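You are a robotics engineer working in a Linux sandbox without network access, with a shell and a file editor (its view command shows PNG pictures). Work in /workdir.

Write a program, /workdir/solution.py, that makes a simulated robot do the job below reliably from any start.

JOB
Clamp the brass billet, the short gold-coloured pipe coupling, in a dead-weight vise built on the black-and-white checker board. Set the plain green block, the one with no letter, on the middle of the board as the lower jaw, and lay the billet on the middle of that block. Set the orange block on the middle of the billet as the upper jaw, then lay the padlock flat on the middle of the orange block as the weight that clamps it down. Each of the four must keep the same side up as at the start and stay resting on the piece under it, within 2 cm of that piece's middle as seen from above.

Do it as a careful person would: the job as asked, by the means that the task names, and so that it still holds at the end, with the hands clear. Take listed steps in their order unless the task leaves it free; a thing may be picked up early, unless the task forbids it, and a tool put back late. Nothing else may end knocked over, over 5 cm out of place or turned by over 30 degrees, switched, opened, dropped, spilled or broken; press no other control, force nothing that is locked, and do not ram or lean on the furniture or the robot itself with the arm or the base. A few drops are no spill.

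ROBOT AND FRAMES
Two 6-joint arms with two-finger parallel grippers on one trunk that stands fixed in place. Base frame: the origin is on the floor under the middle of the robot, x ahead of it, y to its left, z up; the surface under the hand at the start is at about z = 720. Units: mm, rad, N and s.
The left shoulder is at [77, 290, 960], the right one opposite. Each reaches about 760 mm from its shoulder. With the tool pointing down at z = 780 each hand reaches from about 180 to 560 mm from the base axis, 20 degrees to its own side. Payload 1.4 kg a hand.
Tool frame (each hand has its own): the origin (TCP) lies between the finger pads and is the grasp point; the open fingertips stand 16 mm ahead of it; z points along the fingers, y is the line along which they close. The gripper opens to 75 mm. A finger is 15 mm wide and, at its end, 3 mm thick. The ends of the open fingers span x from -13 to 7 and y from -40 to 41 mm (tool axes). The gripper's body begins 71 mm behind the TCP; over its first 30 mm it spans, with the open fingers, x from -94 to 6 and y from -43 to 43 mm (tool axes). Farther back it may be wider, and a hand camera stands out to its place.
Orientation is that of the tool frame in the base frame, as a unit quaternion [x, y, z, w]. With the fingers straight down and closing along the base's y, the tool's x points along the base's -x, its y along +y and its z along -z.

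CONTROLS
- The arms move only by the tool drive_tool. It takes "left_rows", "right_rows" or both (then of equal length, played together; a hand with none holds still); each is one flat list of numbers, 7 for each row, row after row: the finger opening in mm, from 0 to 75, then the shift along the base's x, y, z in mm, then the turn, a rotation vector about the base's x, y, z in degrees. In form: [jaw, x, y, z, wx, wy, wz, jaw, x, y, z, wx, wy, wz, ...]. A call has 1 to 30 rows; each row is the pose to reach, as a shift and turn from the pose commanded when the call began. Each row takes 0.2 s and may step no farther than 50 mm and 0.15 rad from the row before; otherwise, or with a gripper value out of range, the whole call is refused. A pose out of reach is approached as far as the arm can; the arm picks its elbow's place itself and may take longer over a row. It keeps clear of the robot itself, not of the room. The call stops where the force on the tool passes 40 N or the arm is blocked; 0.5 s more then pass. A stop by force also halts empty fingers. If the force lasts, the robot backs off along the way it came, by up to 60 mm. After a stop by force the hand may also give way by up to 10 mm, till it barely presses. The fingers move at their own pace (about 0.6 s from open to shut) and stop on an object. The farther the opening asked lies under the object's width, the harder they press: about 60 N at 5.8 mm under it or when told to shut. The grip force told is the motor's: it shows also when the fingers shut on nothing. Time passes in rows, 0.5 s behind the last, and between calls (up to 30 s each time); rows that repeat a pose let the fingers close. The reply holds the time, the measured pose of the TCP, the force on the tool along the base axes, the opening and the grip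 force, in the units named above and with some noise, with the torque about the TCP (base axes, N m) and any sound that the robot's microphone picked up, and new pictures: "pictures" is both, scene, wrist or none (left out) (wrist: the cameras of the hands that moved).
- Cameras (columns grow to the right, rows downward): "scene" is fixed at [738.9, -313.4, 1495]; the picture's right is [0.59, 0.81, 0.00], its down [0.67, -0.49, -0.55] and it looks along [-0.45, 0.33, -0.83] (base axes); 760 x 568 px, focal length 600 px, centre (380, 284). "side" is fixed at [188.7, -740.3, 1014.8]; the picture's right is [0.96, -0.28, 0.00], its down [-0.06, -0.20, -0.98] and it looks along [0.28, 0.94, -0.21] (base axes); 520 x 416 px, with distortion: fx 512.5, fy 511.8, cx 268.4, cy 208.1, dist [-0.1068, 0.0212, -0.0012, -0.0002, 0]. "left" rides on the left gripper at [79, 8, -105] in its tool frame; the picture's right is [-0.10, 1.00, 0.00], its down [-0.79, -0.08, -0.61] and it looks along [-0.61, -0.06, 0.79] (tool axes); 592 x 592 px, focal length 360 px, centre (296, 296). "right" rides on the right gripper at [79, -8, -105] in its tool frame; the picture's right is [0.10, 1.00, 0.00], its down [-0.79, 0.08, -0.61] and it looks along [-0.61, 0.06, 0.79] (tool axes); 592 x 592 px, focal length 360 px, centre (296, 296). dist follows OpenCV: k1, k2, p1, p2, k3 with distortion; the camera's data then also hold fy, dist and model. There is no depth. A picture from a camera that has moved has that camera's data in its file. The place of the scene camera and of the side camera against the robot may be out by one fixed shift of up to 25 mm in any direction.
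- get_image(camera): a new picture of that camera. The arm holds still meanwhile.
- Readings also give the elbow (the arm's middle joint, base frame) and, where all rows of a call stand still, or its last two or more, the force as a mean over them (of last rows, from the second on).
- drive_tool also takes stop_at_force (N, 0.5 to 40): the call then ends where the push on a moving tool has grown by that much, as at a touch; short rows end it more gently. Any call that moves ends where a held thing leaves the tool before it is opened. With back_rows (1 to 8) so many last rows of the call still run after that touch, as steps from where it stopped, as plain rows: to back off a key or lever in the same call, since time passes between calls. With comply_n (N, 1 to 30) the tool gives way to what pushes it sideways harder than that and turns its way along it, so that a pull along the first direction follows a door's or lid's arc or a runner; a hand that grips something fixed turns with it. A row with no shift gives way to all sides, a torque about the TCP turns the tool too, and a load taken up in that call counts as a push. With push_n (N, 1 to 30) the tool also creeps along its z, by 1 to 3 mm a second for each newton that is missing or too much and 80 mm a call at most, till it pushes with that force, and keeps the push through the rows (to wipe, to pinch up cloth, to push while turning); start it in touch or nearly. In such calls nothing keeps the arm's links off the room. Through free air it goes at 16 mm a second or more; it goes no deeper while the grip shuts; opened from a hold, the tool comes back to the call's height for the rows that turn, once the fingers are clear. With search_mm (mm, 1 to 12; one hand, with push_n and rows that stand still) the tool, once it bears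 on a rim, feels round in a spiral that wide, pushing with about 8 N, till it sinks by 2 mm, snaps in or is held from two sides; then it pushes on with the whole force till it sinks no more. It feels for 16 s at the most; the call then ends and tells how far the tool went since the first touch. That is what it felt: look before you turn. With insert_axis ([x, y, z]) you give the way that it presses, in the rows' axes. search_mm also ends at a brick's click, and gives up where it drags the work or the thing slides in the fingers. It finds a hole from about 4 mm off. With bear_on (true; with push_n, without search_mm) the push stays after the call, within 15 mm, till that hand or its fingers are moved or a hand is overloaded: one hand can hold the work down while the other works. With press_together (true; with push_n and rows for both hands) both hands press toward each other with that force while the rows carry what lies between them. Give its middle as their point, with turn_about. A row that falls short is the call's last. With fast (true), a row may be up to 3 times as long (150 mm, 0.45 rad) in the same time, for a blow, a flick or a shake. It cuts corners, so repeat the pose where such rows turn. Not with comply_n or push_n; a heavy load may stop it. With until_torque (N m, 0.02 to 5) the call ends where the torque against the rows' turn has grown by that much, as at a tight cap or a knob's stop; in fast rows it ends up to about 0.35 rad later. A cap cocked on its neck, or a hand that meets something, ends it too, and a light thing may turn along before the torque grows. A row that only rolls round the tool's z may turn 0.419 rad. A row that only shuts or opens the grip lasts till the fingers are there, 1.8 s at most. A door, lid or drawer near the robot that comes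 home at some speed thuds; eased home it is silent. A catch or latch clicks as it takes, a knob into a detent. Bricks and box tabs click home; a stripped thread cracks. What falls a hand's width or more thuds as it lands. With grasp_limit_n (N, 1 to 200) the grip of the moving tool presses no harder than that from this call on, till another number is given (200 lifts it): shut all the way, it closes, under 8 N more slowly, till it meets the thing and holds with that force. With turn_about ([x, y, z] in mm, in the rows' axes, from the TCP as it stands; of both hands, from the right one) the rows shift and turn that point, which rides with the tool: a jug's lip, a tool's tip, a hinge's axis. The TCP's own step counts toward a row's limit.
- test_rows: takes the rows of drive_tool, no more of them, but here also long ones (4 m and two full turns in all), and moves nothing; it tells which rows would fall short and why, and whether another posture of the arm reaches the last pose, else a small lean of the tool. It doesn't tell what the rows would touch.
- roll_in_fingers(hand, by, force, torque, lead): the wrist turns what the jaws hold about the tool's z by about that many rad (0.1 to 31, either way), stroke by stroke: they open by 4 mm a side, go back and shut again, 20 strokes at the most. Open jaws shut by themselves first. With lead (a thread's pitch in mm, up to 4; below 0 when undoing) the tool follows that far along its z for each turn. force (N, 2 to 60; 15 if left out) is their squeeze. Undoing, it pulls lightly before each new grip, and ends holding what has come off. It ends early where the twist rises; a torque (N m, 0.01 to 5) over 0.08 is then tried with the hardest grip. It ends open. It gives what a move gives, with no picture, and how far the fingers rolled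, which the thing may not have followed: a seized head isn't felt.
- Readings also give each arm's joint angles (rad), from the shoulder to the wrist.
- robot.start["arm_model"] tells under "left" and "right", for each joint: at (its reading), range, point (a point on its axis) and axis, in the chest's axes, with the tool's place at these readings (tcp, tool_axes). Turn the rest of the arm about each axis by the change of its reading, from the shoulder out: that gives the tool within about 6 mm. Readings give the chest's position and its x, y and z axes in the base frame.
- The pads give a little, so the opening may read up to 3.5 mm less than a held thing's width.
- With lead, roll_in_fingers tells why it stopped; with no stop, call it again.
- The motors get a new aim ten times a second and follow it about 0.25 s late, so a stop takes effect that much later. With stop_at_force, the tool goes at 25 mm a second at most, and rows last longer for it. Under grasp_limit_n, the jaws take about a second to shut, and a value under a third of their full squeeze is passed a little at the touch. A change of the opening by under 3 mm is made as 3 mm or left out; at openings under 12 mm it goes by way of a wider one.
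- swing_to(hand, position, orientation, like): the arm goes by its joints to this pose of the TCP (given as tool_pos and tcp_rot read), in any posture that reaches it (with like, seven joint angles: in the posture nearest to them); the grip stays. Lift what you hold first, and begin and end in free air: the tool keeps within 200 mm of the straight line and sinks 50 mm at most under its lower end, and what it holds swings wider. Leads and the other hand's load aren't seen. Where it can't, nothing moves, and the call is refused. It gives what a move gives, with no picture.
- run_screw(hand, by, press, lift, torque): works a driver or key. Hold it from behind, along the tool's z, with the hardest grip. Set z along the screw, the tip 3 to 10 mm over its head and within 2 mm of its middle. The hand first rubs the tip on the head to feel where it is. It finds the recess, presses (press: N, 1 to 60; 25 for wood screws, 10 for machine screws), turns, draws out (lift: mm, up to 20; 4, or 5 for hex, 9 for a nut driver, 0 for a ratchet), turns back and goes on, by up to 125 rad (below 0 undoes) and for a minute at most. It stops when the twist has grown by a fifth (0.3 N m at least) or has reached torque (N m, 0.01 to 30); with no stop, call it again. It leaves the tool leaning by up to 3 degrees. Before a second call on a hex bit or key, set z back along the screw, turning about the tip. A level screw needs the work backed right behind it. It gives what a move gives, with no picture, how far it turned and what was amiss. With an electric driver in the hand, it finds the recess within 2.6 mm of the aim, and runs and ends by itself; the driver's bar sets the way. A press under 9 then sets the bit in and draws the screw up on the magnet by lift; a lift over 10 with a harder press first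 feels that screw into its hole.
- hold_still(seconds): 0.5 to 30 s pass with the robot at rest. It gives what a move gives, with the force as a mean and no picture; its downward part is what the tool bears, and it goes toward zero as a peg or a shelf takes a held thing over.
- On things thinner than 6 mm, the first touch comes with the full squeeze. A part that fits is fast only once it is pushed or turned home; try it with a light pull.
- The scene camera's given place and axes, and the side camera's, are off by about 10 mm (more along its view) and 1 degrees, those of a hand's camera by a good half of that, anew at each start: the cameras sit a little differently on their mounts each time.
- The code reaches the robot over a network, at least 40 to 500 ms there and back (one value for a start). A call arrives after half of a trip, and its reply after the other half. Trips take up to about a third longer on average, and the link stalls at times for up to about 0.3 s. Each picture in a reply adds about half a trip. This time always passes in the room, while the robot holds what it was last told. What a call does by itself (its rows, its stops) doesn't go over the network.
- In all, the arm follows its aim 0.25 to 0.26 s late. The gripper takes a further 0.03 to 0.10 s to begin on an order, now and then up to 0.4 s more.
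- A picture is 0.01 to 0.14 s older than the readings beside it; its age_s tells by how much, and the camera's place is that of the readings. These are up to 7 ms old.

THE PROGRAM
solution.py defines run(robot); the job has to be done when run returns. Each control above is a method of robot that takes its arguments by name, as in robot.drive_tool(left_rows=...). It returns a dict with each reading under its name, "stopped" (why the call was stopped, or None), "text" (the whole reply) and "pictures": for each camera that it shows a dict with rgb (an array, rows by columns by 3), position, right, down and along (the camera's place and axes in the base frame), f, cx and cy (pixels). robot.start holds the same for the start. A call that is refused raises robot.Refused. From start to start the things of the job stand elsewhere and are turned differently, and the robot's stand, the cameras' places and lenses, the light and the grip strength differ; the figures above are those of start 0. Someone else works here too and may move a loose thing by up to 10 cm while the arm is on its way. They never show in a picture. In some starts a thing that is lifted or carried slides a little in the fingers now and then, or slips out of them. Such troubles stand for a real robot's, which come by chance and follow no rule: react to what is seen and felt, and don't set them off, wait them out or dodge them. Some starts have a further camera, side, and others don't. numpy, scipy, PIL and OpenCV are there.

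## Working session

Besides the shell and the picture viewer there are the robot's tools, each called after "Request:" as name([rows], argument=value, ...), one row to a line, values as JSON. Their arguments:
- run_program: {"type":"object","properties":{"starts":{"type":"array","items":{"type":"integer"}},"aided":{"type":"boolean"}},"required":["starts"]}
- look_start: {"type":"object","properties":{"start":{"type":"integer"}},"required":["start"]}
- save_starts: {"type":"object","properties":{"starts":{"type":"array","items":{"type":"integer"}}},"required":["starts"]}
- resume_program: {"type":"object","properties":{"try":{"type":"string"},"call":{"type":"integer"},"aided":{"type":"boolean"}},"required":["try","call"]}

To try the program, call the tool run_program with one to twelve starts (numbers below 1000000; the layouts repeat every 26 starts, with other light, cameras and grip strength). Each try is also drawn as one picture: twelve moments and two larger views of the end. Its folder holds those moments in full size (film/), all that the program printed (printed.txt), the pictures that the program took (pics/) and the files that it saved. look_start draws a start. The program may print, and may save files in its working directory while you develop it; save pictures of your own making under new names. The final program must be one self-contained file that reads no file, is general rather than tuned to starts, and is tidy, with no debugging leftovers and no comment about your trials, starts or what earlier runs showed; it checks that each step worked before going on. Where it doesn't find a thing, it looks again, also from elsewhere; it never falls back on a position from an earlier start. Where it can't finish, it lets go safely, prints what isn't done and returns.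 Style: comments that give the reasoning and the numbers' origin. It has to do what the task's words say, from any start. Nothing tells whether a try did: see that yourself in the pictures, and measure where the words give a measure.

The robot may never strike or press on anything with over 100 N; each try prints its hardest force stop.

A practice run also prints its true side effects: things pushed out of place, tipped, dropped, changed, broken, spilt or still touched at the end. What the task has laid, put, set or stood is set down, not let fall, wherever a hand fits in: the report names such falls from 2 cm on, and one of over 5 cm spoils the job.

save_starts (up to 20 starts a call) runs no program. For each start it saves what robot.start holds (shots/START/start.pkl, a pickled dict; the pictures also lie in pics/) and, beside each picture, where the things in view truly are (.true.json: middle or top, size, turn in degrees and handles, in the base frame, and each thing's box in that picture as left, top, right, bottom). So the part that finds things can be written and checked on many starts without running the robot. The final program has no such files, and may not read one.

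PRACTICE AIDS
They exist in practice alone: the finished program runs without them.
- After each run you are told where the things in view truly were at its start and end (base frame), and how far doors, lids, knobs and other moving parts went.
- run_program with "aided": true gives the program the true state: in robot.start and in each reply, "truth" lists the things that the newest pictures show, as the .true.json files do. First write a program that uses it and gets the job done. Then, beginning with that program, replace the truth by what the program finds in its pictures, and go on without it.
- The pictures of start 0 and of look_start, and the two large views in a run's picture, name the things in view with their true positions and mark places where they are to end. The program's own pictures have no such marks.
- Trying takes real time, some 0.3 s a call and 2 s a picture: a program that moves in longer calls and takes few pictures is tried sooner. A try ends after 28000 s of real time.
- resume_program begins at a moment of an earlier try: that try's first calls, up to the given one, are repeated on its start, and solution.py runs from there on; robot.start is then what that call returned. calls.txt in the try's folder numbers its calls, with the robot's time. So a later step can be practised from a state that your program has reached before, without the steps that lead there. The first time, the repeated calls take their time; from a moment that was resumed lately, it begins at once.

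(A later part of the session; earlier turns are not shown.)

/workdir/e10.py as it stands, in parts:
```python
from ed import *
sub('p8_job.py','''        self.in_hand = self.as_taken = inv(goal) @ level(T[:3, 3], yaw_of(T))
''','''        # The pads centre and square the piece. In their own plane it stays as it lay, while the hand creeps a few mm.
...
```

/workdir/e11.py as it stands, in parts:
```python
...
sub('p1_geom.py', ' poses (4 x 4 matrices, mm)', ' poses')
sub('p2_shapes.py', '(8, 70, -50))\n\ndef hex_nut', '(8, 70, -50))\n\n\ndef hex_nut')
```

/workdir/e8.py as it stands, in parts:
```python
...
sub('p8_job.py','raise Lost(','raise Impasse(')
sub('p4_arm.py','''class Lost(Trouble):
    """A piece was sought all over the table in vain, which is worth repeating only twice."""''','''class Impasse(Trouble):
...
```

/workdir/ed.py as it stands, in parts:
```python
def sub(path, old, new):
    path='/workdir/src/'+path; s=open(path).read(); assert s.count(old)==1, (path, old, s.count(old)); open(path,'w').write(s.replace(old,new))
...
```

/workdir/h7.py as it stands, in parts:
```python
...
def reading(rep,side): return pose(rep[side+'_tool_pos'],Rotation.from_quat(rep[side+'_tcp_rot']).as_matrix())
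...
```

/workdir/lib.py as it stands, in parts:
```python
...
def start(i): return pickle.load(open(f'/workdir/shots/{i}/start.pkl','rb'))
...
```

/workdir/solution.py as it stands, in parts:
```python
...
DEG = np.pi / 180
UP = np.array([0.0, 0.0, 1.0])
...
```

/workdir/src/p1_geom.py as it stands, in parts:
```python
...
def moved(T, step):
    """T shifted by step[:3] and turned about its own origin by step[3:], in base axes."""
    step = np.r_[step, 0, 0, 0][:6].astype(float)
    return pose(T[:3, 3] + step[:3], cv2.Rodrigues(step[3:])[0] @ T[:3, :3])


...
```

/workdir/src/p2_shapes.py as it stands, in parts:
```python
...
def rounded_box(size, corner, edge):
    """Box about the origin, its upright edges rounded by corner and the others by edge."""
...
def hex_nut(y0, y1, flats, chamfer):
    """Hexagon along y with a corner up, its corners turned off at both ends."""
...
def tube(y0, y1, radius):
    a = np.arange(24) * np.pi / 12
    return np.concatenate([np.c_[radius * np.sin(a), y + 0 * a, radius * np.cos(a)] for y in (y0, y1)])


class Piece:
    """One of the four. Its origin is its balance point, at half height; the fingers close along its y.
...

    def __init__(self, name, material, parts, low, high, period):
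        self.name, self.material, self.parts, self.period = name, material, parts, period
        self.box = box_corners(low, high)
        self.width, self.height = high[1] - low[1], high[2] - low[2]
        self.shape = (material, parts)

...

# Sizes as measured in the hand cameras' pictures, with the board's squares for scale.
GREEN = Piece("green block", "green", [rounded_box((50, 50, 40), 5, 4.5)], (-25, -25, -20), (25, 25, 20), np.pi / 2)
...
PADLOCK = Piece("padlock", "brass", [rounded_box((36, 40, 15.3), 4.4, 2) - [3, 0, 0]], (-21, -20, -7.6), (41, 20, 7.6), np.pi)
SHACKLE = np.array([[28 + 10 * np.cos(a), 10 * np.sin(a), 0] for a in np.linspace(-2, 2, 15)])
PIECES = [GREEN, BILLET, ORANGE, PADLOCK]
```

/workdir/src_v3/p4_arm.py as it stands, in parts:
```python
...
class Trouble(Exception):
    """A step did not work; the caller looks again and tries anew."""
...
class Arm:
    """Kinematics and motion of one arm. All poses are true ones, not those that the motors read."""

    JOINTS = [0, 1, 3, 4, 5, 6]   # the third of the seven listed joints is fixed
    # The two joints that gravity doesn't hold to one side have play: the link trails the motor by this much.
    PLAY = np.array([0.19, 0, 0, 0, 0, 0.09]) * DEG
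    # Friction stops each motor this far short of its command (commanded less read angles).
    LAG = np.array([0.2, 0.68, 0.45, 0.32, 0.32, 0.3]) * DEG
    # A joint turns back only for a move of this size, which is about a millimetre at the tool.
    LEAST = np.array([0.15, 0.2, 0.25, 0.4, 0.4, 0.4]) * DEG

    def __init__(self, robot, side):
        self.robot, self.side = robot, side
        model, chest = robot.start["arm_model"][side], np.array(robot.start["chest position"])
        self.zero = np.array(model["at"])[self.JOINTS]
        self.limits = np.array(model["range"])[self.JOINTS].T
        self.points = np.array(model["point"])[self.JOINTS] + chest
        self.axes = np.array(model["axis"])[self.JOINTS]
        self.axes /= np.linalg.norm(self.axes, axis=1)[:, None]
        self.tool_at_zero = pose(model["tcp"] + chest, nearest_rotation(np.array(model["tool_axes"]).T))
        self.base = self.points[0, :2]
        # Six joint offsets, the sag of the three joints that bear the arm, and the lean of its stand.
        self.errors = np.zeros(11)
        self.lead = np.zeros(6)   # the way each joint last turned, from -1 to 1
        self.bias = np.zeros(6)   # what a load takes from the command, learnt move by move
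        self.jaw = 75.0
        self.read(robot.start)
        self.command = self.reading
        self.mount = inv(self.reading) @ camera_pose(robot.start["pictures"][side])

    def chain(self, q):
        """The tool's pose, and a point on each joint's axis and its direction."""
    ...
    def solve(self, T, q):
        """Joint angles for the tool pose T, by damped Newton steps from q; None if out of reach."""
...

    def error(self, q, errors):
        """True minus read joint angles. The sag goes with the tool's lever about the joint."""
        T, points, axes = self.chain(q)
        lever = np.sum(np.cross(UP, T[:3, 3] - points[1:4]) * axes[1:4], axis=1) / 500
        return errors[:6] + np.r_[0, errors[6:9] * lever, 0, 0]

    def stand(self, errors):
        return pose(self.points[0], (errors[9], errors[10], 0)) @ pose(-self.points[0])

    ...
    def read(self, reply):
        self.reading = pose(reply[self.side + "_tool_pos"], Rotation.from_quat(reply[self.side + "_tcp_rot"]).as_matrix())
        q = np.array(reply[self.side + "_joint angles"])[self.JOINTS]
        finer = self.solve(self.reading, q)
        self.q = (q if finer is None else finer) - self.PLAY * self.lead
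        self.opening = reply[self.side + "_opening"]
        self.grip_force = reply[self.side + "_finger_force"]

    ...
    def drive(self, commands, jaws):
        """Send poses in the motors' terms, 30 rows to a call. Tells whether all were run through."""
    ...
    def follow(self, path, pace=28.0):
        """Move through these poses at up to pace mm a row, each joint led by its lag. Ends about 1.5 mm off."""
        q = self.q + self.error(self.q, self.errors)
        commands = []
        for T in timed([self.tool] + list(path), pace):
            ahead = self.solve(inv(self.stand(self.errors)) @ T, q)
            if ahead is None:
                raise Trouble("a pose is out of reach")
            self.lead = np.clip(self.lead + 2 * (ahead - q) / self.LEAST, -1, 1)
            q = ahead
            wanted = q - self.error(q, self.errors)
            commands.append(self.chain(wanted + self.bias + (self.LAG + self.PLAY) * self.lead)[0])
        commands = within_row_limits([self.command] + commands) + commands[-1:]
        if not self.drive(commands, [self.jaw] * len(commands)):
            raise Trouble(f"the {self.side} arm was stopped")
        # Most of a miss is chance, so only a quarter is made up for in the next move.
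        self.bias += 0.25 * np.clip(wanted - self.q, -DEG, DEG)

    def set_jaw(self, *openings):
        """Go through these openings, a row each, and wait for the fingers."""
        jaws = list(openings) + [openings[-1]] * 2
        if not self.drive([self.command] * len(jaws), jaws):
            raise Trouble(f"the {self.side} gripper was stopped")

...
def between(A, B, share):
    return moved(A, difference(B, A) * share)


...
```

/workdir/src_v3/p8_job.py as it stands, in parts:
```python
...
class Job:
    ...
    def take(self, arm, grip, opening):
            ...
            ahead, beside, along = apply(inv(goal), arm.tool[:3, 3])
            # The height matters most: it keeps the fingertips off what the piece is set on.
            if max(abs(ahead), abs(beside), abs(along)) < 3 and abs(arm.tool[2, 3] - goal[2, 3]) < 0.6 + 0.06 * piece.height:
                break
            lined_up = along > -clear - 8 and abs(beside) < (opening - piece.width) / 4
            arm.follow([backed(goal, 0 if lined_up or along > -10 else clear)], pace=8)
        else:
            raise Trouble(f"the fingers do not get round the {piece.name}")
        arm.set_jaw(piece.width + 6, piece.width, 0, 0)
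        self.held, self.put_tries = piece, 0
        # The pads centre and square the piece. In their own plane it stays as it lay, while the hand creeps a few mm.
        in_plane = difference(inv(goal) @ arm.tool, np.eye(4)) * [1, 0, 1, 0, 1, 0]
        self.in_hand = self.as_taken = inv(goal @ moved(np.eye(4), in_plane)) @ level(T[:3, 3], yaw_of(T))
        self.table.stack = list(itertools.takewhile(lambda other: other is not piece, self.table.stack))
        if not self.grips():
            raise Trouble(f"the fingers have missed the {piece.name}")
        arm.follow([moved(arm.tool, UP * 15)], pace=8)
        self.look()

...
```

```bash
cd /workdir && cat > m1.py <<'EOF'
import pickle,numpy as np,glob,re,sys
# per release: how far the hand moved while opening, and how far the pieces moved
for d in sorted(sum((glob.glob(f'runs/{p}*') for p in sys.argv[1:]),[])):
    out=open(d+'/out.txt').read()
    L=pickle.load(open(d+'/log.pkl','rb'))
    for m in re.finditer(r'\[(\d+) \d+s\] RELEASE',out):
        c=int(m.group(1))
        held=re.findall(r'held (\w+)',out[:m.start()])[-1]
        side='left' if 'left_rows' in L[c+1][1] else 'right'
        p=[np.array(L[k][2][side+'_tool_pos']) for k in (c,c+1)]
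        def tr(k):
            T={}
            for t in L[k][2].get('truth',[]):
                n=t['name']
                if n=='toy block': n={(50,50,40):'green',(50,50,30):'orange'}.get(tuple(t['size']),n)
                T[{'checker board':'board','brass coupling':'billet'}.get(n,n)]=np.array(t['centre'])
            return T
        a,b,e=tr(c),tr(c+1),tr(c+2)
        mv={n:(b[n]-a[n]).astype(int).tolist() for n in a if n in b and np.abs(b[n]-a[n]).max()>1.5}
        mv2={n:(e[n]-b[n]).astype(int).tolist() for n in b if n in e and np.abs(e[n]-b[n]).max()>1.5}
        print(d[5:],c,f'{held:8}',side[0],'hand',(p[1]-p[0]).round(1),'open:',mv or '','back:',mv2 or '')
    del L
EOF
python3 m1.py 015_ 016_
```

```text
015_start26 55 green    r hand [-0.4 -0.6 -4.4] open:  back: 
015_start26 76 billet   r hand [-0.4  0.4  0. ] open:  back: 
015_start26 98 orange   l hand [-1.5  0.7 -2.1] open:  back: 
015_start26 124 padlock  r hand [ 0.1 -1.   0. ] open:  back: 
015_start28 55 green    r hand [-0.4  0.  -0.8] open:  back: 
015_start28 74 billet   r hand [-0.7 -0.1 -2.2] open:  back: 
015_start28 98 orange   l hand [-0.2  0.  -0.2] open:  back: 
015_start28 120 padlock  r hand [0.1 0.4 3.3] open:  back: 
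015_start30 53 green    r hand [ 0.4 -0.4 -0.4] open:  back: 
015_start30 72 billet   r hand [0.  0.4 0.3] open:  back: 
015_start30 94 orange   l hand [-0.5  0.4 -1.1] open:  back: 
015_start30 114 padlock  r hand [ 0.1 -1.   0.3] open:  back: 
015_start32 53 green    r hand [0.9 0.2 0.4] open:  back: 
015_start32 80 billet   l hand [-0.1  0.  -0.1] open:  back: 
015_start32 99 orange   l hand [ 0.   0.2 -0.3] open:  back: 
015_start32 123 padlock  r hand [ 1.1  0.3 -0.5] open:  back: 
015_start33 56 green    l hand [-0.5 -0.3 -0.4] open:  back: 
015_start33 77 billet   l hand [ 1.  -0.6  0. ] open:  back: 
015_start33 97 orange   l hand [-0.1  0.  -0.1] open:  back: 
015_start33 124 padlock  r hand [ 0.7  0.8 -1.1] open:  back: 
015_start34 57 green    r hand [-0.6 -0.1 -1.1] open:  back: 
015_start34 78 billet   r hand [0.  0.3 0.4] open:  back: 
015_start34 103 orange   r hand [ 0.  -0.2 -0.3] open:  back: 
015_start34 143 padlock  r hand [ 0.4 -0.3  0.5] open:  back: 
015_start34 166 padlock  r hand [ 1.2  1.3 -1.8] open:  back: 
015_start36 53 green    r hand [1.2 0.3 0.3] open:  back: 
015_start36 72 billet   r hand [ 0.8  0.5 -0.2] open:  back: 
015_start36 93 orange   l hand [ 0.1  0.1 -0.1] open:  back: 
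015_start36 113 padlock  r hand [ 0.2  0.2 -1.1] open:  back: 
015_start39 53 green    r hand [0.  0.6 0.4] open:  back: 
015_start39 78 billet   r hand [ 0.9  0.6 -1.3] open:  back: 
015_start39 100 orange   l hand [0.4 0.2 0.5] open:  back: 
015_start39 124 padlock  r hand [-0.1  0.1 -0.1] open:  back: 
015_start46 53 green    r hand [ 0.7  0.  -1.5] open: {'green': [-1, 0, -2]} back: 
015_start46 90 billet   r hand [-0.3 -0.2 -0.5] open:  back: 
015_start46 111 orange   l hand [-0.5 -0.5  0.5] open:  back: 
015_start46 131 padlock  r hand [0.1 0.2 0.1] open:  back: 
015_start49 53 green    r hand [ 0.   0.1 -0.2] open:  back: 
015_start49 72 billet   r hand [-0.1  0.1 -0.5] open:  back: 
015_start49 91 orange   r hand [ 0.   0.2 -0.1] open:  back: 
015_start49 110 padlock  r hand [ 0.6 -0.3 -1.4] open: {'orange': [-1, 2, 0]} back: 
016_start37 53 green    r hand [-0.5 -0.4 -1.2] open:  back: 
016_start37 73 billet   l hand [-0.1 -0.2 -0.1] open:  back: 
016_start37 94 orange   l hand [-0.9  0.4 -3.3] open:  back: 
016_start37 114 padlock  r hand [-0.9 -0.7  0.1] open:  back: 
016_start41 54 green    r hand [-0.1  0.  -2.1] open:  back: 
016_start41 82 billet   r hand [ 1.2  0.1 -1.3] open:  back: 
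016_start41 104 orange   l hand [-1.2  0.7 -2.5] open:  back: 
016_start41 128 padlock  r hand [2.  0.8 0.3] open:  back: 
016_start42 56 green    l hand [ 0.   0.1 -0.2] open:  back: 
016_start42 99 billet   l hand [-0.1 -0.1 -0.2] open:  back: 
016_start42 120 orange   l hand [ 0.3  0.5 -0.3] open:  back: 
016_start42 142 padlock  r hand [ 0.   0.3 -0.1] open:  back: 
016_start44 57 green    r hand [-0.9 -0.3 -2.2] open:  back: 
016_start44 76 billet   r hand [ 0.3 -0.3 -0.3] open:  back: 
016_start44 98 orange   l hand [-0.2 -0.1 -0.2] open:  back: 
016_start44 120 padlock  r hand [ 0.6  0.1 -1.6] open:  back: 
016_start47 57 green    r hand [-1.2 -1.6 -3.3] open:  back: 
016_start47 80 billet   r hand [-0.9 -0.1 -2.3] open:  back: 
016_start47 101 orange   r hand [ 0.   0.  -0.1] open:  back: 
016_start47 122 padlock  r hand [0.  0.2 0.3] open:  back: 
016_start50 55 green    r hand [-0.5 -0.2 -0.5] open:  back: 
016_start50 78 billet   r hand [ 0.5  0.3 -3.4] open:  back: 
016_start50 100 orange   l hand [-0.8  0.4 -3.2] open:  back: 
016_start50 120 padlock  r hand [ 0.8  0.  -1.2] open:  back: 
016_start51 55 green    r hand [ 0.4 -0.2  0.1] open:  back: 
016_start51 74 billet   r hand [-0.1  1.3 -1.6] open:  back: 
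016_start51 100 orange   l hand [ 0.5  0.  -0.5] open:  back: 
016_start51 120 padlock  r hand [-0.3  0.1 -2.1] open: {'orange': [4, -7, 0], 'padlock': [4, -7, 1]} back: 
016_start52 55 green    r hand [-0.4  0.2 -1.5] open:  back: 
016_start52 74 billet   r hand [1.1 0.9 0.7] open:  back: 
016_start52 96 orange   l hand [-0.1  0.3 -0.2] open:  back: 
016_start52 122 padlock  r hand [1.7 0.7 0.9] open:  back: 
016_start53 55 green    r hand [-0.3  0.2 -0.4] open:  back: 
016_start53 86 padlock  l hand [ 1.4  4.1 -1.6] open:  back: 
016_start53 108 billet   r hand [ 0.   0.  -0.3] open:  back: 
016_start53 128 orange   l hand [ 0.3 -0.3  0.3] open:  back: 
016_start53 154 padlock  r hand [ 0.9  1.1 -0.4] open:  back: 
016_start54 69 green    r hand [-0.1  0.1 -2.6] open:  back: 
016_start54 97 billet   r hand [-1.2  0.  -0.2] open:  back: 
016_start54 118 orange   l hand [-0.6  0.3 -2.9] open:  back: 
016_start54 140 padlock  r hand [ 0.6 -0.1  2.5] open:  back: 
016_start55 55 green    r hand [-0.2  0.  -1.8] open:  back: 
016_start55 75 billet   r hand [0.1 0.1 0. ] open:  back: 
016_start55 96 orange   r hand [0. 0. 0.] open:  back: 
016_start55 123 padlock  r hand [2.  0.5 0.2] open:  back: 
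016_start56 53 green    r hand [ 0.4 -0.6  0.1] open:  back: 
016_start56 72 billet   r hand [ 0.9 -1.3  0.3] open:  back: 
016_start56 94 orange   l hand [ 0.1  0.1 -0.1] open:  back: 
016_start56 118 padlock  r hand [ 1.   0.7 -1.6] open:  back: 
```

```bash
cd /workdir && cat > m2.py <<'EOF'
import pickle,numpy as np,glob,re,sys,types
src=''.join(open(f).read() for f in sorted(glob.glob('src/p*.py')))
S=types.ModuleType('S'); exec(src,S.__dict__)
np.set_printoptions(suppress=True,precision=2,linewidth=200)
rows=[]
for d in sorted(sum((glob.glob(f'runs/{p}*') for p in sys.argv[1:]),[])):
    L=pickle.load(open(d+'/log.pkl','rb'))
    rob=types.SimpleNamespace(start=L[0][2])
    arms={s:S.Arm(rob,s) for s in ('left','right')}
    for i,(n,kw,r) in enumerate(L):
        if n!='drive_tool': continue
        side='left' if 'left_rows' in kw else 'right'; a=arms[side]
        R=np.array(kw[side+'_rows']).reshape(-1,7)
        q0=a.q.copy(); p0=a.reading.copy(); o0=a.opening; qc0=a.solve(a.command,q0)
        a.command=S.moved(a.command,np.r_[R[-1,1:4],R[-1,4:]*S.DEG]); a.read(r)
        if r['stopped'] or 'out of reach' in r['text']: a.command=a.reading
        if np.abs(R[:,1:]).max()<1e-6 and qc0 is not None:
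            kind='still' if len(R)==1 else 'close' if R[-1,0]==0 else 'release' if (R[-1,0]>o0+5 and L[i-1][2].get(side+'_finger_force',0)>5) else 'jaw'
            rows.append((kind,(qc0-q0)/S.DEG,(a.q-q0)/S.DEG,a.reading[:3,3]-p0[:3,3],a.command[:3,3]-p0[:3,3]))
    del L
pickle.dump(rows,open('creep.pkl','wb'))
for kind in ('still','jaw','close','release'):
    X=np.array([r[1] for r in rows if r[0]==kind]); Y=np.array([r[2] for r in rows if r[0]==kind]); P=np.array([r[3] for r in rows if r[0]==kind]); C=np.array([r[4] for r in rows if r[0]==kind])
    print(kind,len(X),'tool move mean',P.mean(0),'sd',P.std(0),'cmd-read mean',C.mean(0),'sd',C.std(0))
    print('   cmd-read q mean',X.mean(0),'sd',X.std(0)); print('   dq mean',Y.mean(0),'sd',Y.std(0),'corr',np.array([np.corrcoef(X[:,j],Y[:,j])[0,1] for j in range(6)]))
for r in rows:
    if r[0]=='release': print(r[1],r[2],r[3],r[4])
EOF
python3 m2.py 015_ 016_ | head -70
```

```text
still 1212 tool move mean [0.02 0.   0.01] sd [0.14 0.11 0.13] cmd-read mean [0.72 0.25 0.15] sd [2.29 1.87 5.56]
   cmd-read q mean [ 0.04  0.11 -0.19 -0.11  0.01  0.02] sd [0.21 0.79 0.57 0.51 0.34 0.32]
   dq mean [ 0.    0.   -0.01  0.   -0.    0.  ] sd [0.01 0.05 0.1  0.08 0.03 0.04] corr [0.32 0.13 0.11 0.07 0.09 0.08]
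jaw 104 tool move mean [-0.02  0.01 -0.01] sd [0.12 0.12 0.07] cmd-read mean [-0.27  0.45 -1.19] sd [1.5  1.84 3.62]
   cmd-read q mean [ 0.17  0.25 -0.09 -0.14  0.22  0.09] sd [0.17 0.65 0.45 0.39 0.33 0.36]
   dq mean [ 0.    0.   -0.   -0.   -0.   -0.01] sd [0.02 0.02 0.04 0.06 0.05 0.06] corr [0.26 0.29 0.12 0.17 0.24 0.26]
close 91 tool move mean [1.06 0.33 0.06] sd [1.   1.   0.66] cmd-read mean [ 1.44  0.31 -2.64] sd [1.52 1.24 2.95]
   cmd-read q mean [-0.09  0.62 -0.42 -0.26 -0.12 -0.13] sd [0.18 0.46 0.41 0.36 0.29 0.31]
   dq mean [-0.02  0.13 -0.23 -0.07 -0.04 -0.05] sd [0.07 0.17 0.39 0.34 0.17 0.19] corr [0.47 0.57 0.76 0.66 0.69 0.8 ]
release 91 tool move mean [ 0.11  0.12 -0.64] sd [0.69 0.64 1.21] cmd-read mean [-0.91 -0.08 -5.94] sd [1.65 1.71 3.21]
   cmd-read q mean [-0.02  0.61  0.12 -0.35 -0.04 -0.03] sd [0.16 0.34 0.33 0.37 0.22 0.22]
   dq mean [-0.01  0.05  0.07 -0.15 -0.   -0.  ] sd [0.08 0.15 0.25 0.32 0.11 0.1 ] corr [0.24 0.3  0.27 0.39 0.49 0.41]
[-0.2   0.92 -0.25  0.18 -0.21  0.34] [-0.05  0.36  0.26 -0.5  -0.07 -0.14] [-0.4 -0.6 -4.4] [-2.14 -2.29 -8.14]
[-0.22  0.13 -0.07 -0.69 -0.48 -0.26] [ 0.05 -0.09  0.18 -0.11 -0.01 -0.09] [-0.4  0.4  0. ] [2.87 0.16 0.25]
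[0.2  0.83 0.11 0.03 0.17 0.2 ] [ 0.02  0.    0.26  0.12 -0.03 -0.06] [-1.5  0.7 -2.1] [-3.25 -0.09 -9.78]
[ 0.18  0.58 -0.25 -0.82  0.19 -0.01] [-0.1  -0.11  0.21 -0.11 -0.02  0.02] [ 0.1 -1.   0. ] [ 2.37  2.43 -2.88]
[-0.07  0.84 -0.26  0.05  0.22  0.01] [ 0.06  0.02  0.15 -0.15  0.13  0.03] [-0.4  0.  -0.8] [-0.83 -1.82 -6.05]
[-0.14  0.62 -0.02 -0.   -0.35 -0.25] [ 0.02  0.1   0.31 -0.3  -0.02  0.02] [-0.7 -0.1 -2.2] [-1.29 -1.11 -5.22]
[ 0.17  0.75  0.84 -0.7   0.08 -0.11] [ 0.05 -0.01  0.04 -0.    0.13  0.  ] [-0.2  0.  -0.2] [ -3.41   0.87 -11.54]
[ 0.23 -0.39  0.12 -0.21  0.13  0.36] [ 0.09 -0.28 -0.21  0.28  0.18  0.07] [0.1 0.4 3.3] [0.14 2.21 2.92]
[-0.15  0.82  0.17 -0.31  0.17  0.29] [-0.02  0.13 -0.18  0.1   0.13  0.09] [ 0.4 -0.4 -0.4] [-1.48 -2.85 -8.45]
[-0.21  0.68 -0.1   0.31 -0.4  -0.28] [ 0.    0.   -0.07  0.03 -0.11  0.03] [0.  0.4 0.3] [-1.82 -2.33 -6.35]
[-0.14  0.59  0.24 -0.22 -0.08 -0.03] [ 0.01  0.19 -0.2   0.29  0.05  0.03] [-0.5  0.4 -1.1] [-0.89  2.01 -6.86]
[ 0.17 -0.25 -0.14 -0.58 -0.42  0.1 ] [-0.07  0.03 -0.17  0.28  0.04 -0.09] [ 0.1 -1.   0.3] [1.5  4.25 4.05]
[-0.08  0.63  0.34 -0.52 -0.07 -0.27] [-0.08 -0.11  0.21 -0.41 -0.2  -0.07] [0.9 0.2 0.4] [-1.23 -1.76 -7.27]
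[-0.05  0.69  0.05 -0.15 -0.21 -0.03] [ 0.01 -0.01  0.05 -0.03  0.    0.01] [-0.1  0.  -0.1] [-1.41  0.85 -6.66]
[-0.21  0.96 -0.3   0.02 -0.18 -0.41] [-0.02 -0.01  0.09 -0.08 -0.01 -0.02] [ 0.   0.2 -0.3] [ 0.34  2.04 -7.49]
[-0.04  0.35  0.29 -0.93  0.    0.11] [-0.04 -0.05  0.36 -0.7  -0.01  0.04] [ 1.1  0.3 -0.5] [ 1.55  0.6  -3.5 ]
[ 0.09  0.79 -0.   -0.15 -0.31  0.04] [ 0.03 -0.2   0.58 -0.54 -0.08  0.02] [-0.5 -0.3 -0.4] [-2.96 -0.5  -7.67]
[-0.19  0.72  0.11 -0.72 -0.36 -0.28] [-0.05  0.05  0.03 -0.37 -0.2  -0.02] [ 1.  -0.6  0. ] [ 0.69  0.99 -6.68]
[-0.13  0.75  0.26 -0.63 -0.22 -0.31] [ 0.04  0.01 -0.02  0.04  0.09 -0.11] [-0.1  0.  -0.1] [-0.29  1.24 -7.83]
[-0.13  0.32  0.82 -1.17 -0.01  0.02] [ 0.05  0.29 -0.27 -0.12  0.05  0.03] [ 0.7  0.8 -1.1] [ 1.2  -0.87 -6.22]
[-0.1   1.08 -0.26 -0.17  0.16  0.05] [ 0.05  0.11  0.03  0.    0.07 -0.08] [-0.6 -0.1 -1.1] [-0.94 -1.94 -8.07]
[-0.1   0.63  0.1  -0.41 -0.13 -0.01] [ 0.04 -0.11  0.14 -0.13  0.05  0.03] [0.  0.3 0.4] [-0.43 -0.75 -5.7 ]
[-0.2   0.67  0.31 -0.51 -0.16 -0.12] [-0.01 -0.02  0.18 -0.27  0.06  0.09] [ 0.  -0.2 -0.3] [-0.96 -2.05 -6.52]
[ 0.05  1.17  0.5  -0.96 -0.17 -0.35] [-0.06 -0.12  0.1  -0.09  0.03  0.05] [ 0.4 -0.3  0.5] [-3.46 -1.88 -9.71]
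[ 0.2   0.55  0.3  -0.55  0.22  0.2 ] [ 0.19  0.23  0.04 -0.55  0.36 -0.01] [ 1.2  1.3 -1.8] [-0.78  1.12 -5.9 ]
[-0.16  0.43  0.16 -0.46  0.27  0.01] [ 0.    0.06 -0.13 -0.15  0.07  0.09] [1.2 0.3 0.3] [ 0.05 -2.36 -3.93]
[ 0.15  0.77 -0.06 -0.43 -0.21 -0.05] [-0.01  0.11 -0.15 -0.1  -0.09  0.  ] [ 0.8  0.5 -0.2] [-0.79  1.7  -6.02]
[-0.06  0.89  0.06 -0.29 -0.33 -0.28] [-0.05  0.    0.03 -0.04 -0.18 -0.09] [ 0.1  0.1 -0.1] [-1.1   0.95 -9.2 ]
[-0.19  0.66  0.25 -0.7  -0.24 -0.4 ] [ 0.01  0.12  0.03 -0.15  0.    0.01] [ 0.2  0.2 -1.1] [ 0.74 -1.08 -6.41]
[-0.16  0.93 -0.25  0.28  0.06  0.12] [ 0.06  0.03 -0.16  0.13  0.   -0.05] [0.  0.6 0.4] [-2.26 -2.7  -7.7 ]
[ 0.04  0.67  0.1  -0.42  0.08  0.03] [-0.    0.13  0.12 -0.5  -0.11 -0.12] [ 0.9  0.6 -1.3] [-0.8  -0.16 -6.28]
[ 0.15  0.54  0.66 -0.12  0.1   0.09] [-0.03 -0.08  0.08 -0.11  0.02 -0.04] [0.4 0.2 0.5] [-3.94  1.26 -9.68]
[-0.2   0.24  0.25 -0.58  0.05  0.21] [ 0.01 -0.03  0.07 -0.06  0.03  0.12] [-0.1  0.1 -0.1] [ 1.49 -1.42 -3.  ]
[-0.16  0.85  0.12 -0.31  0.25 -0.34] [ 0.02  0.24 -0.08 -0.25  0.14 -0.01] [ 0.7  0.  -1.5] [-1.58 -3.05 -7.91]
[-0.01 -0.01  0.02 -0.01 -0.   -0.01] [ 0.05  0.03 -0.09  0.11  0.12  0.03] [0.  0.1 0.1] [ 0.  -0.1  0. ]
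[-0.2   0.96 -0.17 -0.2  -0.38 -0.37] [-0.06  0.04  0.03  0.02 -0.13  0.09] [-0.3 -0.2 -0.5] [-0.67 -1.29 -7.51]
[-0.11  0.11  1.13 -1.09 -0.27 -0.28] [ 0.05 -0.36  0.7  -0.52 -0.05  0.03] [-0.5 -0.5  0.5] [-0.14  1.09 -6.29]
[ 0.15  0.5   0.6  -0.47  0.2   0.3 ] [ 0.01  0.05 -0.13  0.07  0.04  0.23] [0.1 0.2 0.1] [-1.83  0.53 -7.19]
[-0.05  0.96 -0.34  0.05 -0.14 -0.27] [ 0.01  0.03 -0.01 -0.02  0.    0.01] [ 0.   0.1 -0.2] [-1.44 -0.9  -6.67]
[-0.15  0.97 -0.25 -0.15 -0.26 -0.31] [-0.02  0.02  0.09 -0.11 -0.13 -0.11] [-0.1  0.1 -0.5] [-0.52 -1.11 -6.97]
[ 0.09  0.69  0.42 -0.65 -0.16 -0.22] [ 0.07  0.05 -0.08  0.06  0.09 -0.18] [ 0.   0.2 -0.1] [-1.73  0.42 -7.4 ]
[-0.15  0.25  0.74 -0.82 -0.29 -0.25] [-0.1   0.17  0.01 -0.19 -0.14 -0.08] [ 0.6 -0.3 -1.4] [-0.31 -0.89 -5.31]
[-0.1   0.83  0.23 -0.27  0.29  0.13] [ 0.02  0.07  0.1  -0.03  0.08 -0.  ] [-0.5 -0.4 -1.2] [-1.55 -3.12 -9.02]
[ 0.24  0.71 -0.06  0.35  0.02  0.03] [-0.01 -0.02  0.08 -0.09 -0.09  0.12] [-0.1 -0.2 -0.1] [-3.96 -0.3  -6.77]
[-0.06  0.83  0.1  -0.11 -0.22 -0.25] [ 0.01  0.44 -0.22  0.24 -0.03 -0.09] [-0.9  0.4 -3.3] [-1.81  1.22 -8.25]
[-0.2  -0.39  0.44 -0.49 -0.13 -0.37] [-0.03 -0.11  0.11  0.21 -0.08 -0.01] [-0.9 -0.7  0.1] [ 1.66 -1.22  1.94]
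[-0.12  0.9   0.11 -0.15  0.36 -0.37] [ 0.03  0.28 -0.06 -0.16  0.06 -0.11] [-0.1  0.  -2.1] [-2.23 -3.7  -8.36]
[-0.24  0.6   0.1  -0.37  0.11 -0.13] [-0.04  0.1   0.25 -0.71 -0.03 -0.07] [ 1.2  0.1 -1.3] [ 0.18 -2.83 -5.48]
[ 0.21  1.   -0.18  0.26  0.17  0.09] [ 0.05  0.25 -0.24  0.53  0.14  0.05] [-1.2  0.7 -2.5] [ -3.18   0.09 -10.32]
[-0.12  0.12  0.11 -0.84  0.09  0.28] [ 0.04 -0.04  0.17 -0.71  0.17  0.19] [2.  0.8 0.3] [ 2.9  -0.13 -0.75]
[ 0.18  0.72  0.24 -0.56  0.14  0.08] [-0.01  0.01  0.03 -0.04 -0.01 -0.01] [ 0.   0.1 -0.2] [-2.34 -0.59 -7.98]
[ 0.13  0.71 -0.01  0.06  0.09 -0.06] [ 0.01 -0.02  0.1  -0.11 -0.05 -0.13] [-0.1 -0.1 -0.2] [-2.5   0.01 -7.62]
[-0.19  0.63 -0.11  0.47 -0.07  0.1 ] [-0.09  0.    0.09 -0.12 -0.13  0.08] [ 0.3  0.5 -0.3] [-1.5   2.82 -6.95]
[-0.17  0.51 -0.15 -0.27 -0.25  0.17] [ 0.02  0.2  -0.43  0.38 -0.01  0.05] [ 0.   0.3 -0.1] [ 1.   -0.64 -3.81]
[-0.01  0.65  0.41 -0.47 -0.07  0.33] [ 0.   -0.03  0.6  -0.57  0.02  0.11] [-0.9 -0.3 -2.2] [-2.7  -0.6  -7.34]
[-0.26  0.68  0.36 -0.74 -0.48 -0.36] [-0.07  0.05 -0.01 -0.07 -0.17 -0.28] [ 0.3 -0.3 -0.3] [-0.4  -1.53 -7.21]
[-0.1   0.43  0.92 -0.64 -0.26 -0.14] [ 0.01  0.03 -0.05  0.07 -0.05 -0.02] [-0.2 -0.1 -0.2] [-2.01  2.34 -9.36]
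[ 0.26  0.04  0.11 -0.35  0.27  0.06] [ 0.02 -0.08  0.61 -0.84  0.1  -0.01] [ 0.6  0.1 -1.6] [ 0.18  1.88 -0.53]Exception ignored on flushing sys.stdout:
BrokenPipeError: [Errno 32] Broken pipe
```

```bash
cd /workdir && cat > m3.py <<'EOF'
import pickle,numpy as np,glob,re,sys,types
src=''.join(open(f).read() for f in sorted(glob.glob('src/p*.py')))
S=types.ModuleType('S'); exec(src,S.__dict__)
np.set_printoptions(suppress=True,precision=2,linewidth=200)
rows=[]
for d in sorted(sum((glob.glob(f'runs/{p}*') for p in sys.argv[1:]),[])):
    L=pickle.load(open(d+'/log.pkl','rb'))
    out=open(d+'/out.txt').read()
    F={int(m.group(1)):(float(m.group(2)),np.array(m.group(3).split(),float)) for m in re.finditer(r'\[(\d+) \d+s\] follow \w+ n\d pace ([\d.]+) .*lead \[([^]]*)\]',out)}
    takes=[(int(m.group(1)),m.group(2)) for m in re.finditer(r'\[(\d+) \d+s\] TAKE (\w+)',out)]
    rob=types.SimpleNamespace(start=L[0][2])
    arms={s:S.Arm(rob,s) for s in ('left','right')}
    for i,(n,kw,r) in enumerate(L):
        if n!='drive_tool': continue
        side='left' if 'left_rows' in kw else 'right'; a=arms[side]
        R=np.array(kw[side+'_rows']).reshape(-1,7)
        a.command=S.moved(a.command,np.r_[R[-1,1:4],R[-1,4:]*S.DEG]); a.read(r)
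        if r['stopped'] or 'out of reach' in r['text']: a.command=a.reading; continue
        if i in F and F[i][0]>4:
            qc=a.solve(a.command,a.q)
            if qc is None: continue
            held=[t for c,t in takes if c<i][-1] if a.grip_force>5 and R[-1,0]==0 else 'none'
            T,P,A=a.chain(a.q); lever=np.sum(np.cross(S.UP,T[:3,3]-P)*A,axis=1)/500
            rows.append((held,F[i][0],(qc-a.q)/S.DEG,F[i][1],lever,d))
    del L
pickle.dump(rows,open('sag.pkl','wb'))
for held in ('none','green','billet','orange','padlock'):
    r=[x for x in rows if x[0]==held]; print(held,len(r))
    for j in (1,2,3):
        s=[x for x in r if abs(x[3][j])>0.95]
        X=np.array([[x[3][j],x[4][j]] for x in s]); y=np.array([x[2][j] for x in s])
        c=np.linalg.lstsq(X,y,rcond=None)[0]
        print('   joint',j,len(s),'lag, sag/lever',c,'mean lever',X[:,1].mean().round(2),'resid',(y-X@c).std().round(2))
EOF
python3 m3.py 014_ 015_ 016_
```

```text
none 1697
   joint 1 1672 lag, sag/lever [ 0.65 -0.05] mean lever 0.76 resid 0.3
   joint 2 1642 lag, sag/lever [ 0.43 -0.14] mean lever 0.56 resid 0.38
   joint 3 1561 lag, sag/lever [ 0.32 -0.2 ] mean lever 0.09 resid 0.32
green 121
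   joint 1 118 lag, sag/lever [ 0.94 -0.28] mean lever 1.04 resid 0.21
   joint 2 112 lag, sag/lever [ 0.26 -0.27] mean lever 0.59 resid 0.36
   joint 3 112 lag, sag/lever [ 0.28 -1.2 ] mean lever 0.13 resid 0.36
billet 108
   joint 1 108 lag, sag/lever [ 0.9  -0.39] mean lever 0.99 resid 0.22
   joint 2 106 lag, sag/lever [ 0.37 -0.42] mean lever 0.57 resid 0.43
   joint 3 107 lag, sag/lever [ 0.41 -2.57] mean lever 0.12 resid 0.36
orange 125
   joint 1 123 lag, sag/lever [ 0.9 -0.2] mean lever 1.11 resid 0.22
   joint 2 101 lag, sag/lever [ 0.29 -0.1 ] mean lever 0.68 resid 0.48
   joint 3 124 lag, sag/lever [ 0.37 -0.9 ] mean lever 0.22 resid 0.43
padlock 148
   joint 1 133 lag, sag/lever [ 0.75 -0.49] mean lever 0.96 resid 0.2
   joint 2 140 lag, sag/lever [ 0.4  -0.37] mean lever 0.58 resid 0.38
   joint 3 144 lag, sag/lever [ 0.34 -3.96] mean lever 0.13 resid 0.35
```

```bash
cd /workdir && cat > e12.py <<'EOF'
from ed import *
sub('p4_arm.py', '''    LEAST = np.array([0.15, 0.2, 0.25, 0.4, 0.4, 0.4]) * DEG
''', '''    LEAST = np.array([0.15, 0.2, 0.25, 0.4, 0.4, 0.4]) * DEG
    # A load pulls the motors off their command like springs of so many N m to the radian.
    STIFFNESS = np.array([80, 80, 80, 10, 10, 10])
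''')
sub('p4_arm.py', '''        self.bias = np.zeros(6)   # what a load takes from the command, learnt move by move
        self.jaw = 75.0
''', '''        self.bias = np.zeros(6)   # what the commands still fall short by, learnt move by move
        self.jaw, self.load = 75.0, 0.0
''')
between('p4_arm.py', '    def error(self, q, errors):', '    def stand(', '''    def levers(self, q):
        """The lever, in m, that a weight at the tool has about each joint."""
        T, points, axes = self.chain(q)
        return np.sum(np.cross(UP, T[:3, 3] - points) * axes, axis=1) / 1000

    def error(self, q, errors):
        """True minus read joint angles. The sag goes with the lever, and is given for one of 0.5 m."""
        return errors[:6] + np.r_[0, errors[6:9], 0, 0] * self.levers(q) / 0.5

''')
sub('p4_arm.py', '''            commands.append(self.chain(wanted + self.bias + (self.LAG + self.PLAY) * self.lead)[0])
''', '''            droop = self.load * self.levers(q) / self.STIFFNESS
            commands.append(self.chain(wanted + self.bias + (self.LAG + self.PLAY) * self.lead - droop)[0])
''')
between('p4_arm.py', '    def set_jaw(', '            raise Trouble(f"the {self.side} gripper', '''    def set_jaw(self, *openings, load=0.0):
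        """Go through these openings, a row each, and wait for the fingers. They then hold this load, in N.

        The command first comes back to where the arm is. Else the jolt of gripping or letting go
        would let the hand creep after it, and a fingertip might land on the stack and drag it.
        """
        self.load = load
        jaws = [self.jaw] * 2 + list(openings) + [openings[-1]] * 2
        if not self.drive([self.reading] * len(jaws), jaws):
''')
sub('p8_job.py', 'arm.set_jaw(piece.width + 6, piece.width, 0, 0)', 'arm.set_jaw(piece.width + 6, piece.width, 0, 0, load=piece.weight)')
sub('p8_job.py', 'while the hand creeps a few mm.', 'while the hand may creep.')
between('p2_shapes.py', '    def __init__(self, name', '        self.box =', '''    def __init__(self, name, material, weight, parts, low, high, period):
        self.name, self.material, self.weight, self.parts, self.period = name, material, weight, parts, period
''')
between('p2_shapes.py', '# Sizes as measured', 'SHACKLE =', '''# Sizes as measured in the hand cameras' pictures, with the board's squares for scale; weights, in N, by the arm's droop.
GREEN = Piece("green block", "green", 0.45, [rounded_box((50, 50, 40), 5, 4.5)],
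              (-25, -25, -20), (25, 25, 20), np.pi / 2)
BILLET = Piece("billet", "brass", 0.9, [hex_nut(10.6, 26, 26.8, 1.2), hex_nut(-26, -10.6, 26.8, 1.2),
                                        hex_nut(-3.4, 3.4, 24.1, 0.7), tube(-10.6, 10.6, 10.6)],
               (-15.5, -26, -13.5), (15.5, 26, 13.5), np.pi)
ORANGE = Piece("orange block", "orange", 0.35, [rounded_box((50, 50, 30), 5, 4.5)],
               (-25, -25, -15), (25, 25, 15), np.pi / 2)
# The steel shackle sticks out along x, and draws the balance point 3 mm out of the brass body's middle.
PADLOCK = Piece("padlock", "brass", 1.3, [rounded_box((36, 40, 15.3), 4.4, 2) - [3, 0, 0]],
                (-21, -20, -7.6), (41, 20, 7.6), np.pi)
''')
sub('p2_shapes.py', 'PIECES = [GREEN, BILLET, ORANGE, PADLOCK]\n\n', 'PIECES = [GREEN, BILLET, ORANGE, PADLOCK]\n')
EOF
python3 e12.py && ./build.sh && grep -n "def set_jaw" -A 12 solution.py
```

```text
482:    def set_jaw(self, *openings, load=0.0):
483-        """Go through these openings, a row each, and wait for the fingers. They then hold this load, in N.
484-
485-        The command first comes back to where the arm is. Else the jolt of gripping or letting go
486-        would let the hand creep after it, and a fingertip might land on the stack and drag it.
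487-        """
488-        self.load = load
489-        jaws = [self.jaw] * 2 + list(openings) + [openings[-1]] * 2
490-        if not self.drive([self.reading] * len(jaws), jaws):
491-            raise Trouble(f"the {self.side} gripper was stopped")
492-
493-    def picture(self):
494-        """A picture after a still row, so that the arm is at rest and the readings fit it."""
```

Request:
run_program(starts=[51,57,58,59,60,61,62,63,64,65,66,67], aided=true)

```text
start 51: the program ran to its end; ended at 324 s after 140 calls; force stops 0; side effects: none; picture: runs/017_start51/film.png
truly, at the start (base frame, mm): toy block middle [410.0, 50.0, 740.0], turned -43.0 degrees; checker board middle [578.0, -46.0, 725.0], turned 157.0 degrees; brass coupling middle [423.0, -79.0, 734.0], turned -90.0 degrees; toy block middle [537.0, 115.0, 735.0], turned 155.0 degrees; padlock middle [480.0, -310.0, 727.0], turned -90.0 degrees
truly, at the end (base frame, mm): toy block middle [577.0, -51.0, 750.0], turned -58.0 degrees; checker board middle [578.0, -46.0, 725.0], turned 157.0 degrees; brass coupling middle [577.0, -49.0, 783.0], turned -58.0 degrees; toy block middle [581.0, -57.0, 812.0], turned 153.0 degrees; padlock middle [591.0, -51.0, 835.0], turned -57.0 degrees
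The vise stands: green block, billet, orange block, padlock.

start 57: the program ran to its end; ended at 313 s after 131 calls; force stops 0; side effects: none; picture: runs/017_start57/film.png
truly, at the start (base frame, mm): toy block middle [381.0, 110.0, 740.0], turned -90.0 degrees; checker board middle [500.0, -116.0, 725.0], turned 13.0 degrees; brass coupling middle [335.0, -21.0, 734.0], turned -90.0 degrees; toy block middle [511.0, 120.0, 735.0], turned -90.0 degrees; padlock middle [442.0, -215.0, 727.0], turned -90.0 degrees
truly, at the end (base frame, mm): toy block middle [496.0, -116.0, 750.0], turned -165.0 degrees; checker board middle [500.0, -116.0, 725.0], turned 13.0 degrees; brass coupling middle [497.0, -116.0, 783.0], turned -59.0 degrees; toy block middle [496.0, -117.0, 812.0], turned -135.0 degrees; padlock middle [506.0, -113.0, 835.0], turned -75.0 degrees
The vise stands: green block, billet, orange block, padlock.

start 58: the program ran to its end; ended at 278 s after 130 calls; force stops 0; side effects: none; picture: runs/017_start58/film.png
truly, at the start (base frame, mm): toy block middle [369.0, 164.0, 740.0], turned 128.0 degrees; checker board middle [546.0, -7.0, 725.0], turned 81.0 degrees; brass coupling middle [436.0, 11.0, 734.0], turned -90.0 degrees; toy block middle [523.0, 170.0, 735.0], turned -28.0 degrees; padlock middle [406.0, -75.0, 727.0], turned -90.0 degrees
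truly, at the end (base frame, mm): toy block middle [540.0, -7.0, 750.0], turned 120.0 degrees; checker board middle [546.0, -7.0, 725.0], turned 81.0 degrees; brass coupling middle [540.0, -5.0, 783.0], turned -60.0 degrees; toy block middle [539.0, -5.0, 812.0], turned -30.0 degrees; padlock middle [546.0, 0.0, 835.0], turned -60.0 degrees
The vise stands: green block, billet, orange block, padlock.

start 59: the program ran to its end; ended at 273 s after 123 calls; force stops 0; side effects: none; picture: runs/017_start59/film.png
truly, at the start (base frame, mm): toy block middle [393.0, 123.0, 740.0], turned -28.0 degrees; checker board middle [580.0, 5.0, 725.0], turned -148.0 degrees; brass coupling middle [435.0, -10.0, 734.0], turned -90.0 degrees; toy block middle [557.0, 161.0, 735.0], turned -28.0 degrees; padlock middle [393.0, -199.0, 727.0], turned -90.0 degrees
truly, at the end (base frame, mm): toy block middle [582.0, 2.0, 750.0], turned -31.0 degrees; checker board middle [580.0, 5.0, 725.0], turned -148.0 degrees; brass coupling middle [582.0, 1.0, 783.0], turned -121.0 degrees; toy block middle [584.0, 1.0, 812.0], turned -30.0 degrees; padlock middle [592.0, 8.0, 835.0], turned -60.0 degrees
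The vise stands: green block, billet, orange block, padlock.

start 60: the program ran to its end; ended at 322 s after 127 calls; force stops 0; side effects: none; picture: runs/017_start60/film.png
truly, at the start (base frame, mm): toy block middle [424.0, 95.0, 740.0], turned -52.0 degrees; checker board middle [533.0, -82.0, 725.0], turned 151.0 degrees; brass coupling middle [396.0, 2.0, 734.0], turned -90.0 degrees; toy block middle [533.0, 97.0, 735.0], turned 13.0 degrees; padlock middle [407.0, -160.0, 727.0], turned -90.0 degrees
truly, at the end (base frame, mm): toy block middle [530.0, -86.0, 750.0], turned -73.0 degrees; checker board middle [533.0, -82.0, 725.0], turned 151.0 degrees; brass coupling middle [527.0, -84.0, 783.0], turned -72.0 degrees; toy block middle [527.0, -84.0, 812.0], turned -43.0 degrees; padlock middle [537.0, -82.0, 835.0], turned -72.0 degrees
The vise stands: green block, billet, orange block, padlock.

start 61: the program ran to its end; ended at 267 s after 116 calls; force stops 0; side effects: none; picture: runs/017_start61/film.png
truly, at the start (base frame, mm): toy block middle [340.0, 122.0, 740.0], turned 98.0 degrees; checker board middle [517.0, -128.0, 725.0], turned 106.0 degrees; brass coupling middle [498.0, -3.0, 734.0], turned -90.0 degrees; toy block middle [415.0, 136.0, 735.0], turned -169.0 degrees; padlock middle [380.0, -183.0, 727.0], turned -90.0 degrees
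truly, at the end (base frame, mm): toy block middle [511.0, -132.0, 750.0], turned 134.0 degrees; checker board middle [517.0, -128.0, 725.0], turned 106.0 degrees; brass coupling middle [507.0, -129.0, 783.0], turned -76.0 degrees; toy block middle [504.0, -128.0, 812.0], turned -166.0 degrees; padlock middle [516.0, -124.0, 835.0], turned -76.0 degrees
The vise stands: green block, billet, orange block, padlock.

start 62: the program ran to its end; ended at 282 s after 123 calls; force stops 0; side effects: none; picture: runs/017_start62/film.png
truly, at the start (base frame, mm): toy block middle [428.0, 125.0, 740.0], turned 36.0 degrees; checker board middle [546.0, -121.0, 725.0], turned 101.0 degrees; brass coupling middle [397.0, -39.0, 734.0], turned -90.0 degrees; toy block middle [586.0, 113.0, 735.0], turned -55.0 degrees; padlock middle [406.0, -144.0, 727.0], turned -90.0 degrees
truly, at the end (base frame, mm): toy block middle [538.0, -124.0, 750.0], turned 14.0 degrees; checker board middle [546.0, -121.0, 725.0], turned 101.0 degrees; brass coupling middle [537.0, -122.0, 783.0], turned -76.0 degrees; toy block middle [536.0, -121.0, 812.0], turned -137.0 degrees; padlock middle [546.0, -120.0, 835.0], turned -76.0 degrees
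The vise stands: green block, billet, orange block, padlock.

start 63: the program ran to its end; ended at 337 s after 133 calls; force stops 0; side effects: none; picture: runs/017_start63/film.png
truly, at the start (base frame, mm): toy block middle [403.0, 158.0, 740.0], turned -97.0 degrees; checker board middle [545.0, 20.0, 725.0], turned 161.0 degrees; brass coupling middle [396.0, 69.0, 734.0], turned -90.0 degrees; toy block middle [510.0, 193.0, 735.0], turned 133.0 degrees; padlock middle [456.0, -144.0, 727.0], turned -90.0 degrees
truly, at the end (base frame, mm): toy block middle [542.0, 17.0, 750.0], turned -148.0 degrees; checker board middle [545.0, 20.0, 725.0], turned 161.0 degrees; brass coupling middle [542.0, 16.0, 783.0], turned -119.0 degrees; toy block middle [541.0, 17.0, 812.0], turned 61.0 degrees; padlock middle [550.0, 20.0, 835.0], turned -59.0 degrees
The vise stands: green block, billet, orange block, padlock.

start 64: the program ran to its end; ended at 323 s after 123 calls; force stops 0; side effects: none; picture: runs/017_start64/film.png
truly, at the start (base frame, mm): toy block middle [389.0, 88.0, 740.0], turned 87.0 degrees; checker board middle [584.0, -89.0, 725.0], turned -101.0 degrees; brass coupling middle [490.0, -20.0, 734.0], turned -90.0 degrees; toy block middle [594.0, 133.0, 735.0], turned -169.0 degrees; padlock middle [419.0, -189.0, 727.0], turned -90.0 degrees
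truly, at the end (base frame, mm): toy block middle [586.0, -89.0, 750.0], turned -30.0 degrees; checker board middle [584.0, -89.0, 725.0], turned -101.0 degrees; brass coupling middle [586.0, -89.0, 783.0], turned -104.0 degrees; toy block middle [585.0, -90.0, 812.0], turned 150.0 degrees; padlock middle [594.0, -89.0, 835.0], turned -89.0 degrees
The vise stands: green block, billet, orange block, padlock.

start 65: the program ran to its end; ended at 305 s after 131 calls; force stops 0; side effects: none; picture: runs/017_start65/film.png
truly, at the start (base frame, mm): toy block middle [411.0, 92.0, 740.0], turned 133.0 degrees; checker board middle [567.0, -80.0, 725.0], turned 29.0 degrees; brass coupling middle [451.0, -68.0, 734.0], turned -90.0 degrees; toy block middle [575.0, 55.0, 735.0], turned -45.0 degrees; padlock middle [400.0, -198.0, 727.0], turned -90.0 degrees
truly, at the end (base frame, mm): toy block middle [566.0, -78.0, 750.0], turned 119.0 degrees; checker board middle [567.0, -80.0, 725.0], turned 29.0 degrees; brass coupling middle [568.0, -77.0, 783.0], turned -60.0 degrees; toy block middle [569.0, -74.0, 812.0], turned -30.0 degrees; padlock middle [574.0, -70.0, 835.0], turned -60.0 degrees
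The vise stands: green block, billet, orange block, padlock.

start 66: the program ran to its end; ended at 308 s after 132 calls; force stops 0; side effects: none; picture: runs/017_start66/film.png
truly, at the start (base frame, mm): toy block middle [422.0, 128.0, 740.0], turned 144.0 degrees; checker board middle [596.0, 26.0, 725.0], turned 2.0 degrees; brass coupling middle [390.0, 25.0, 734.0], turned -90.0 degrees; toy block middle [575.0, 138.0, 735.0], turned -117.0 degrees; padlock middle [400.0, -72.0, 727.0], turned -90.0 degrees
truly, at the end (base frame, mm): toy block middle [599.0, 31.0, 750.0], turned 133.0 degrees; checker board middle [596.0, 26.0, 725.0], turned 2.0 degrees; brass coupling middle [599.0, 31.0, 783.0], turned -122.0 degrees; toy block middle [599.0, 30.0, 812.0], turned -122.0 degrees; padlock middle [609.0, 23.0, 835.0], turned -122.0 degrees
The vise stands: green block, billet, orange block, padlock.

start 67: the program ran to its end; ended at 298 s after 123 calls; force stops 0; side effects: none; picture: runs/017_start67/film.png
truly, at the start (base frame, mm): toy block middle [387.0, 127.0, 740.0], turned 5.0 degrees; checker board middle [573.0, -99.0, 725.0], turned 90.0 degrees; brass coupling middle [439.0, -86.0, 734.0], turned -90.0 degrees; toy block middle [540.0, 148.0, 735.0], turned 176.0 degrees; padlock middle [475.0, -188.0, 727.0], turned -90.0 degrees
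truly, at the end (base frame, mm): toy block middle [566.0, -99.0, 750.0], turned -120.0 degrees; checker board middle [573.0, -99.0, 725.0], turned 90.0 degrees; brass coupling middle [564.0, -100.0, 783.0], turned -90.0 degrees; toy block middle [562.0, -100.0, 812.0], turned 135.0 degrees; padlock middle [573.0, -98.0, 835.0], turned -75.0 degrees
The vise stands: green block, billet, orange block, padlock.
```

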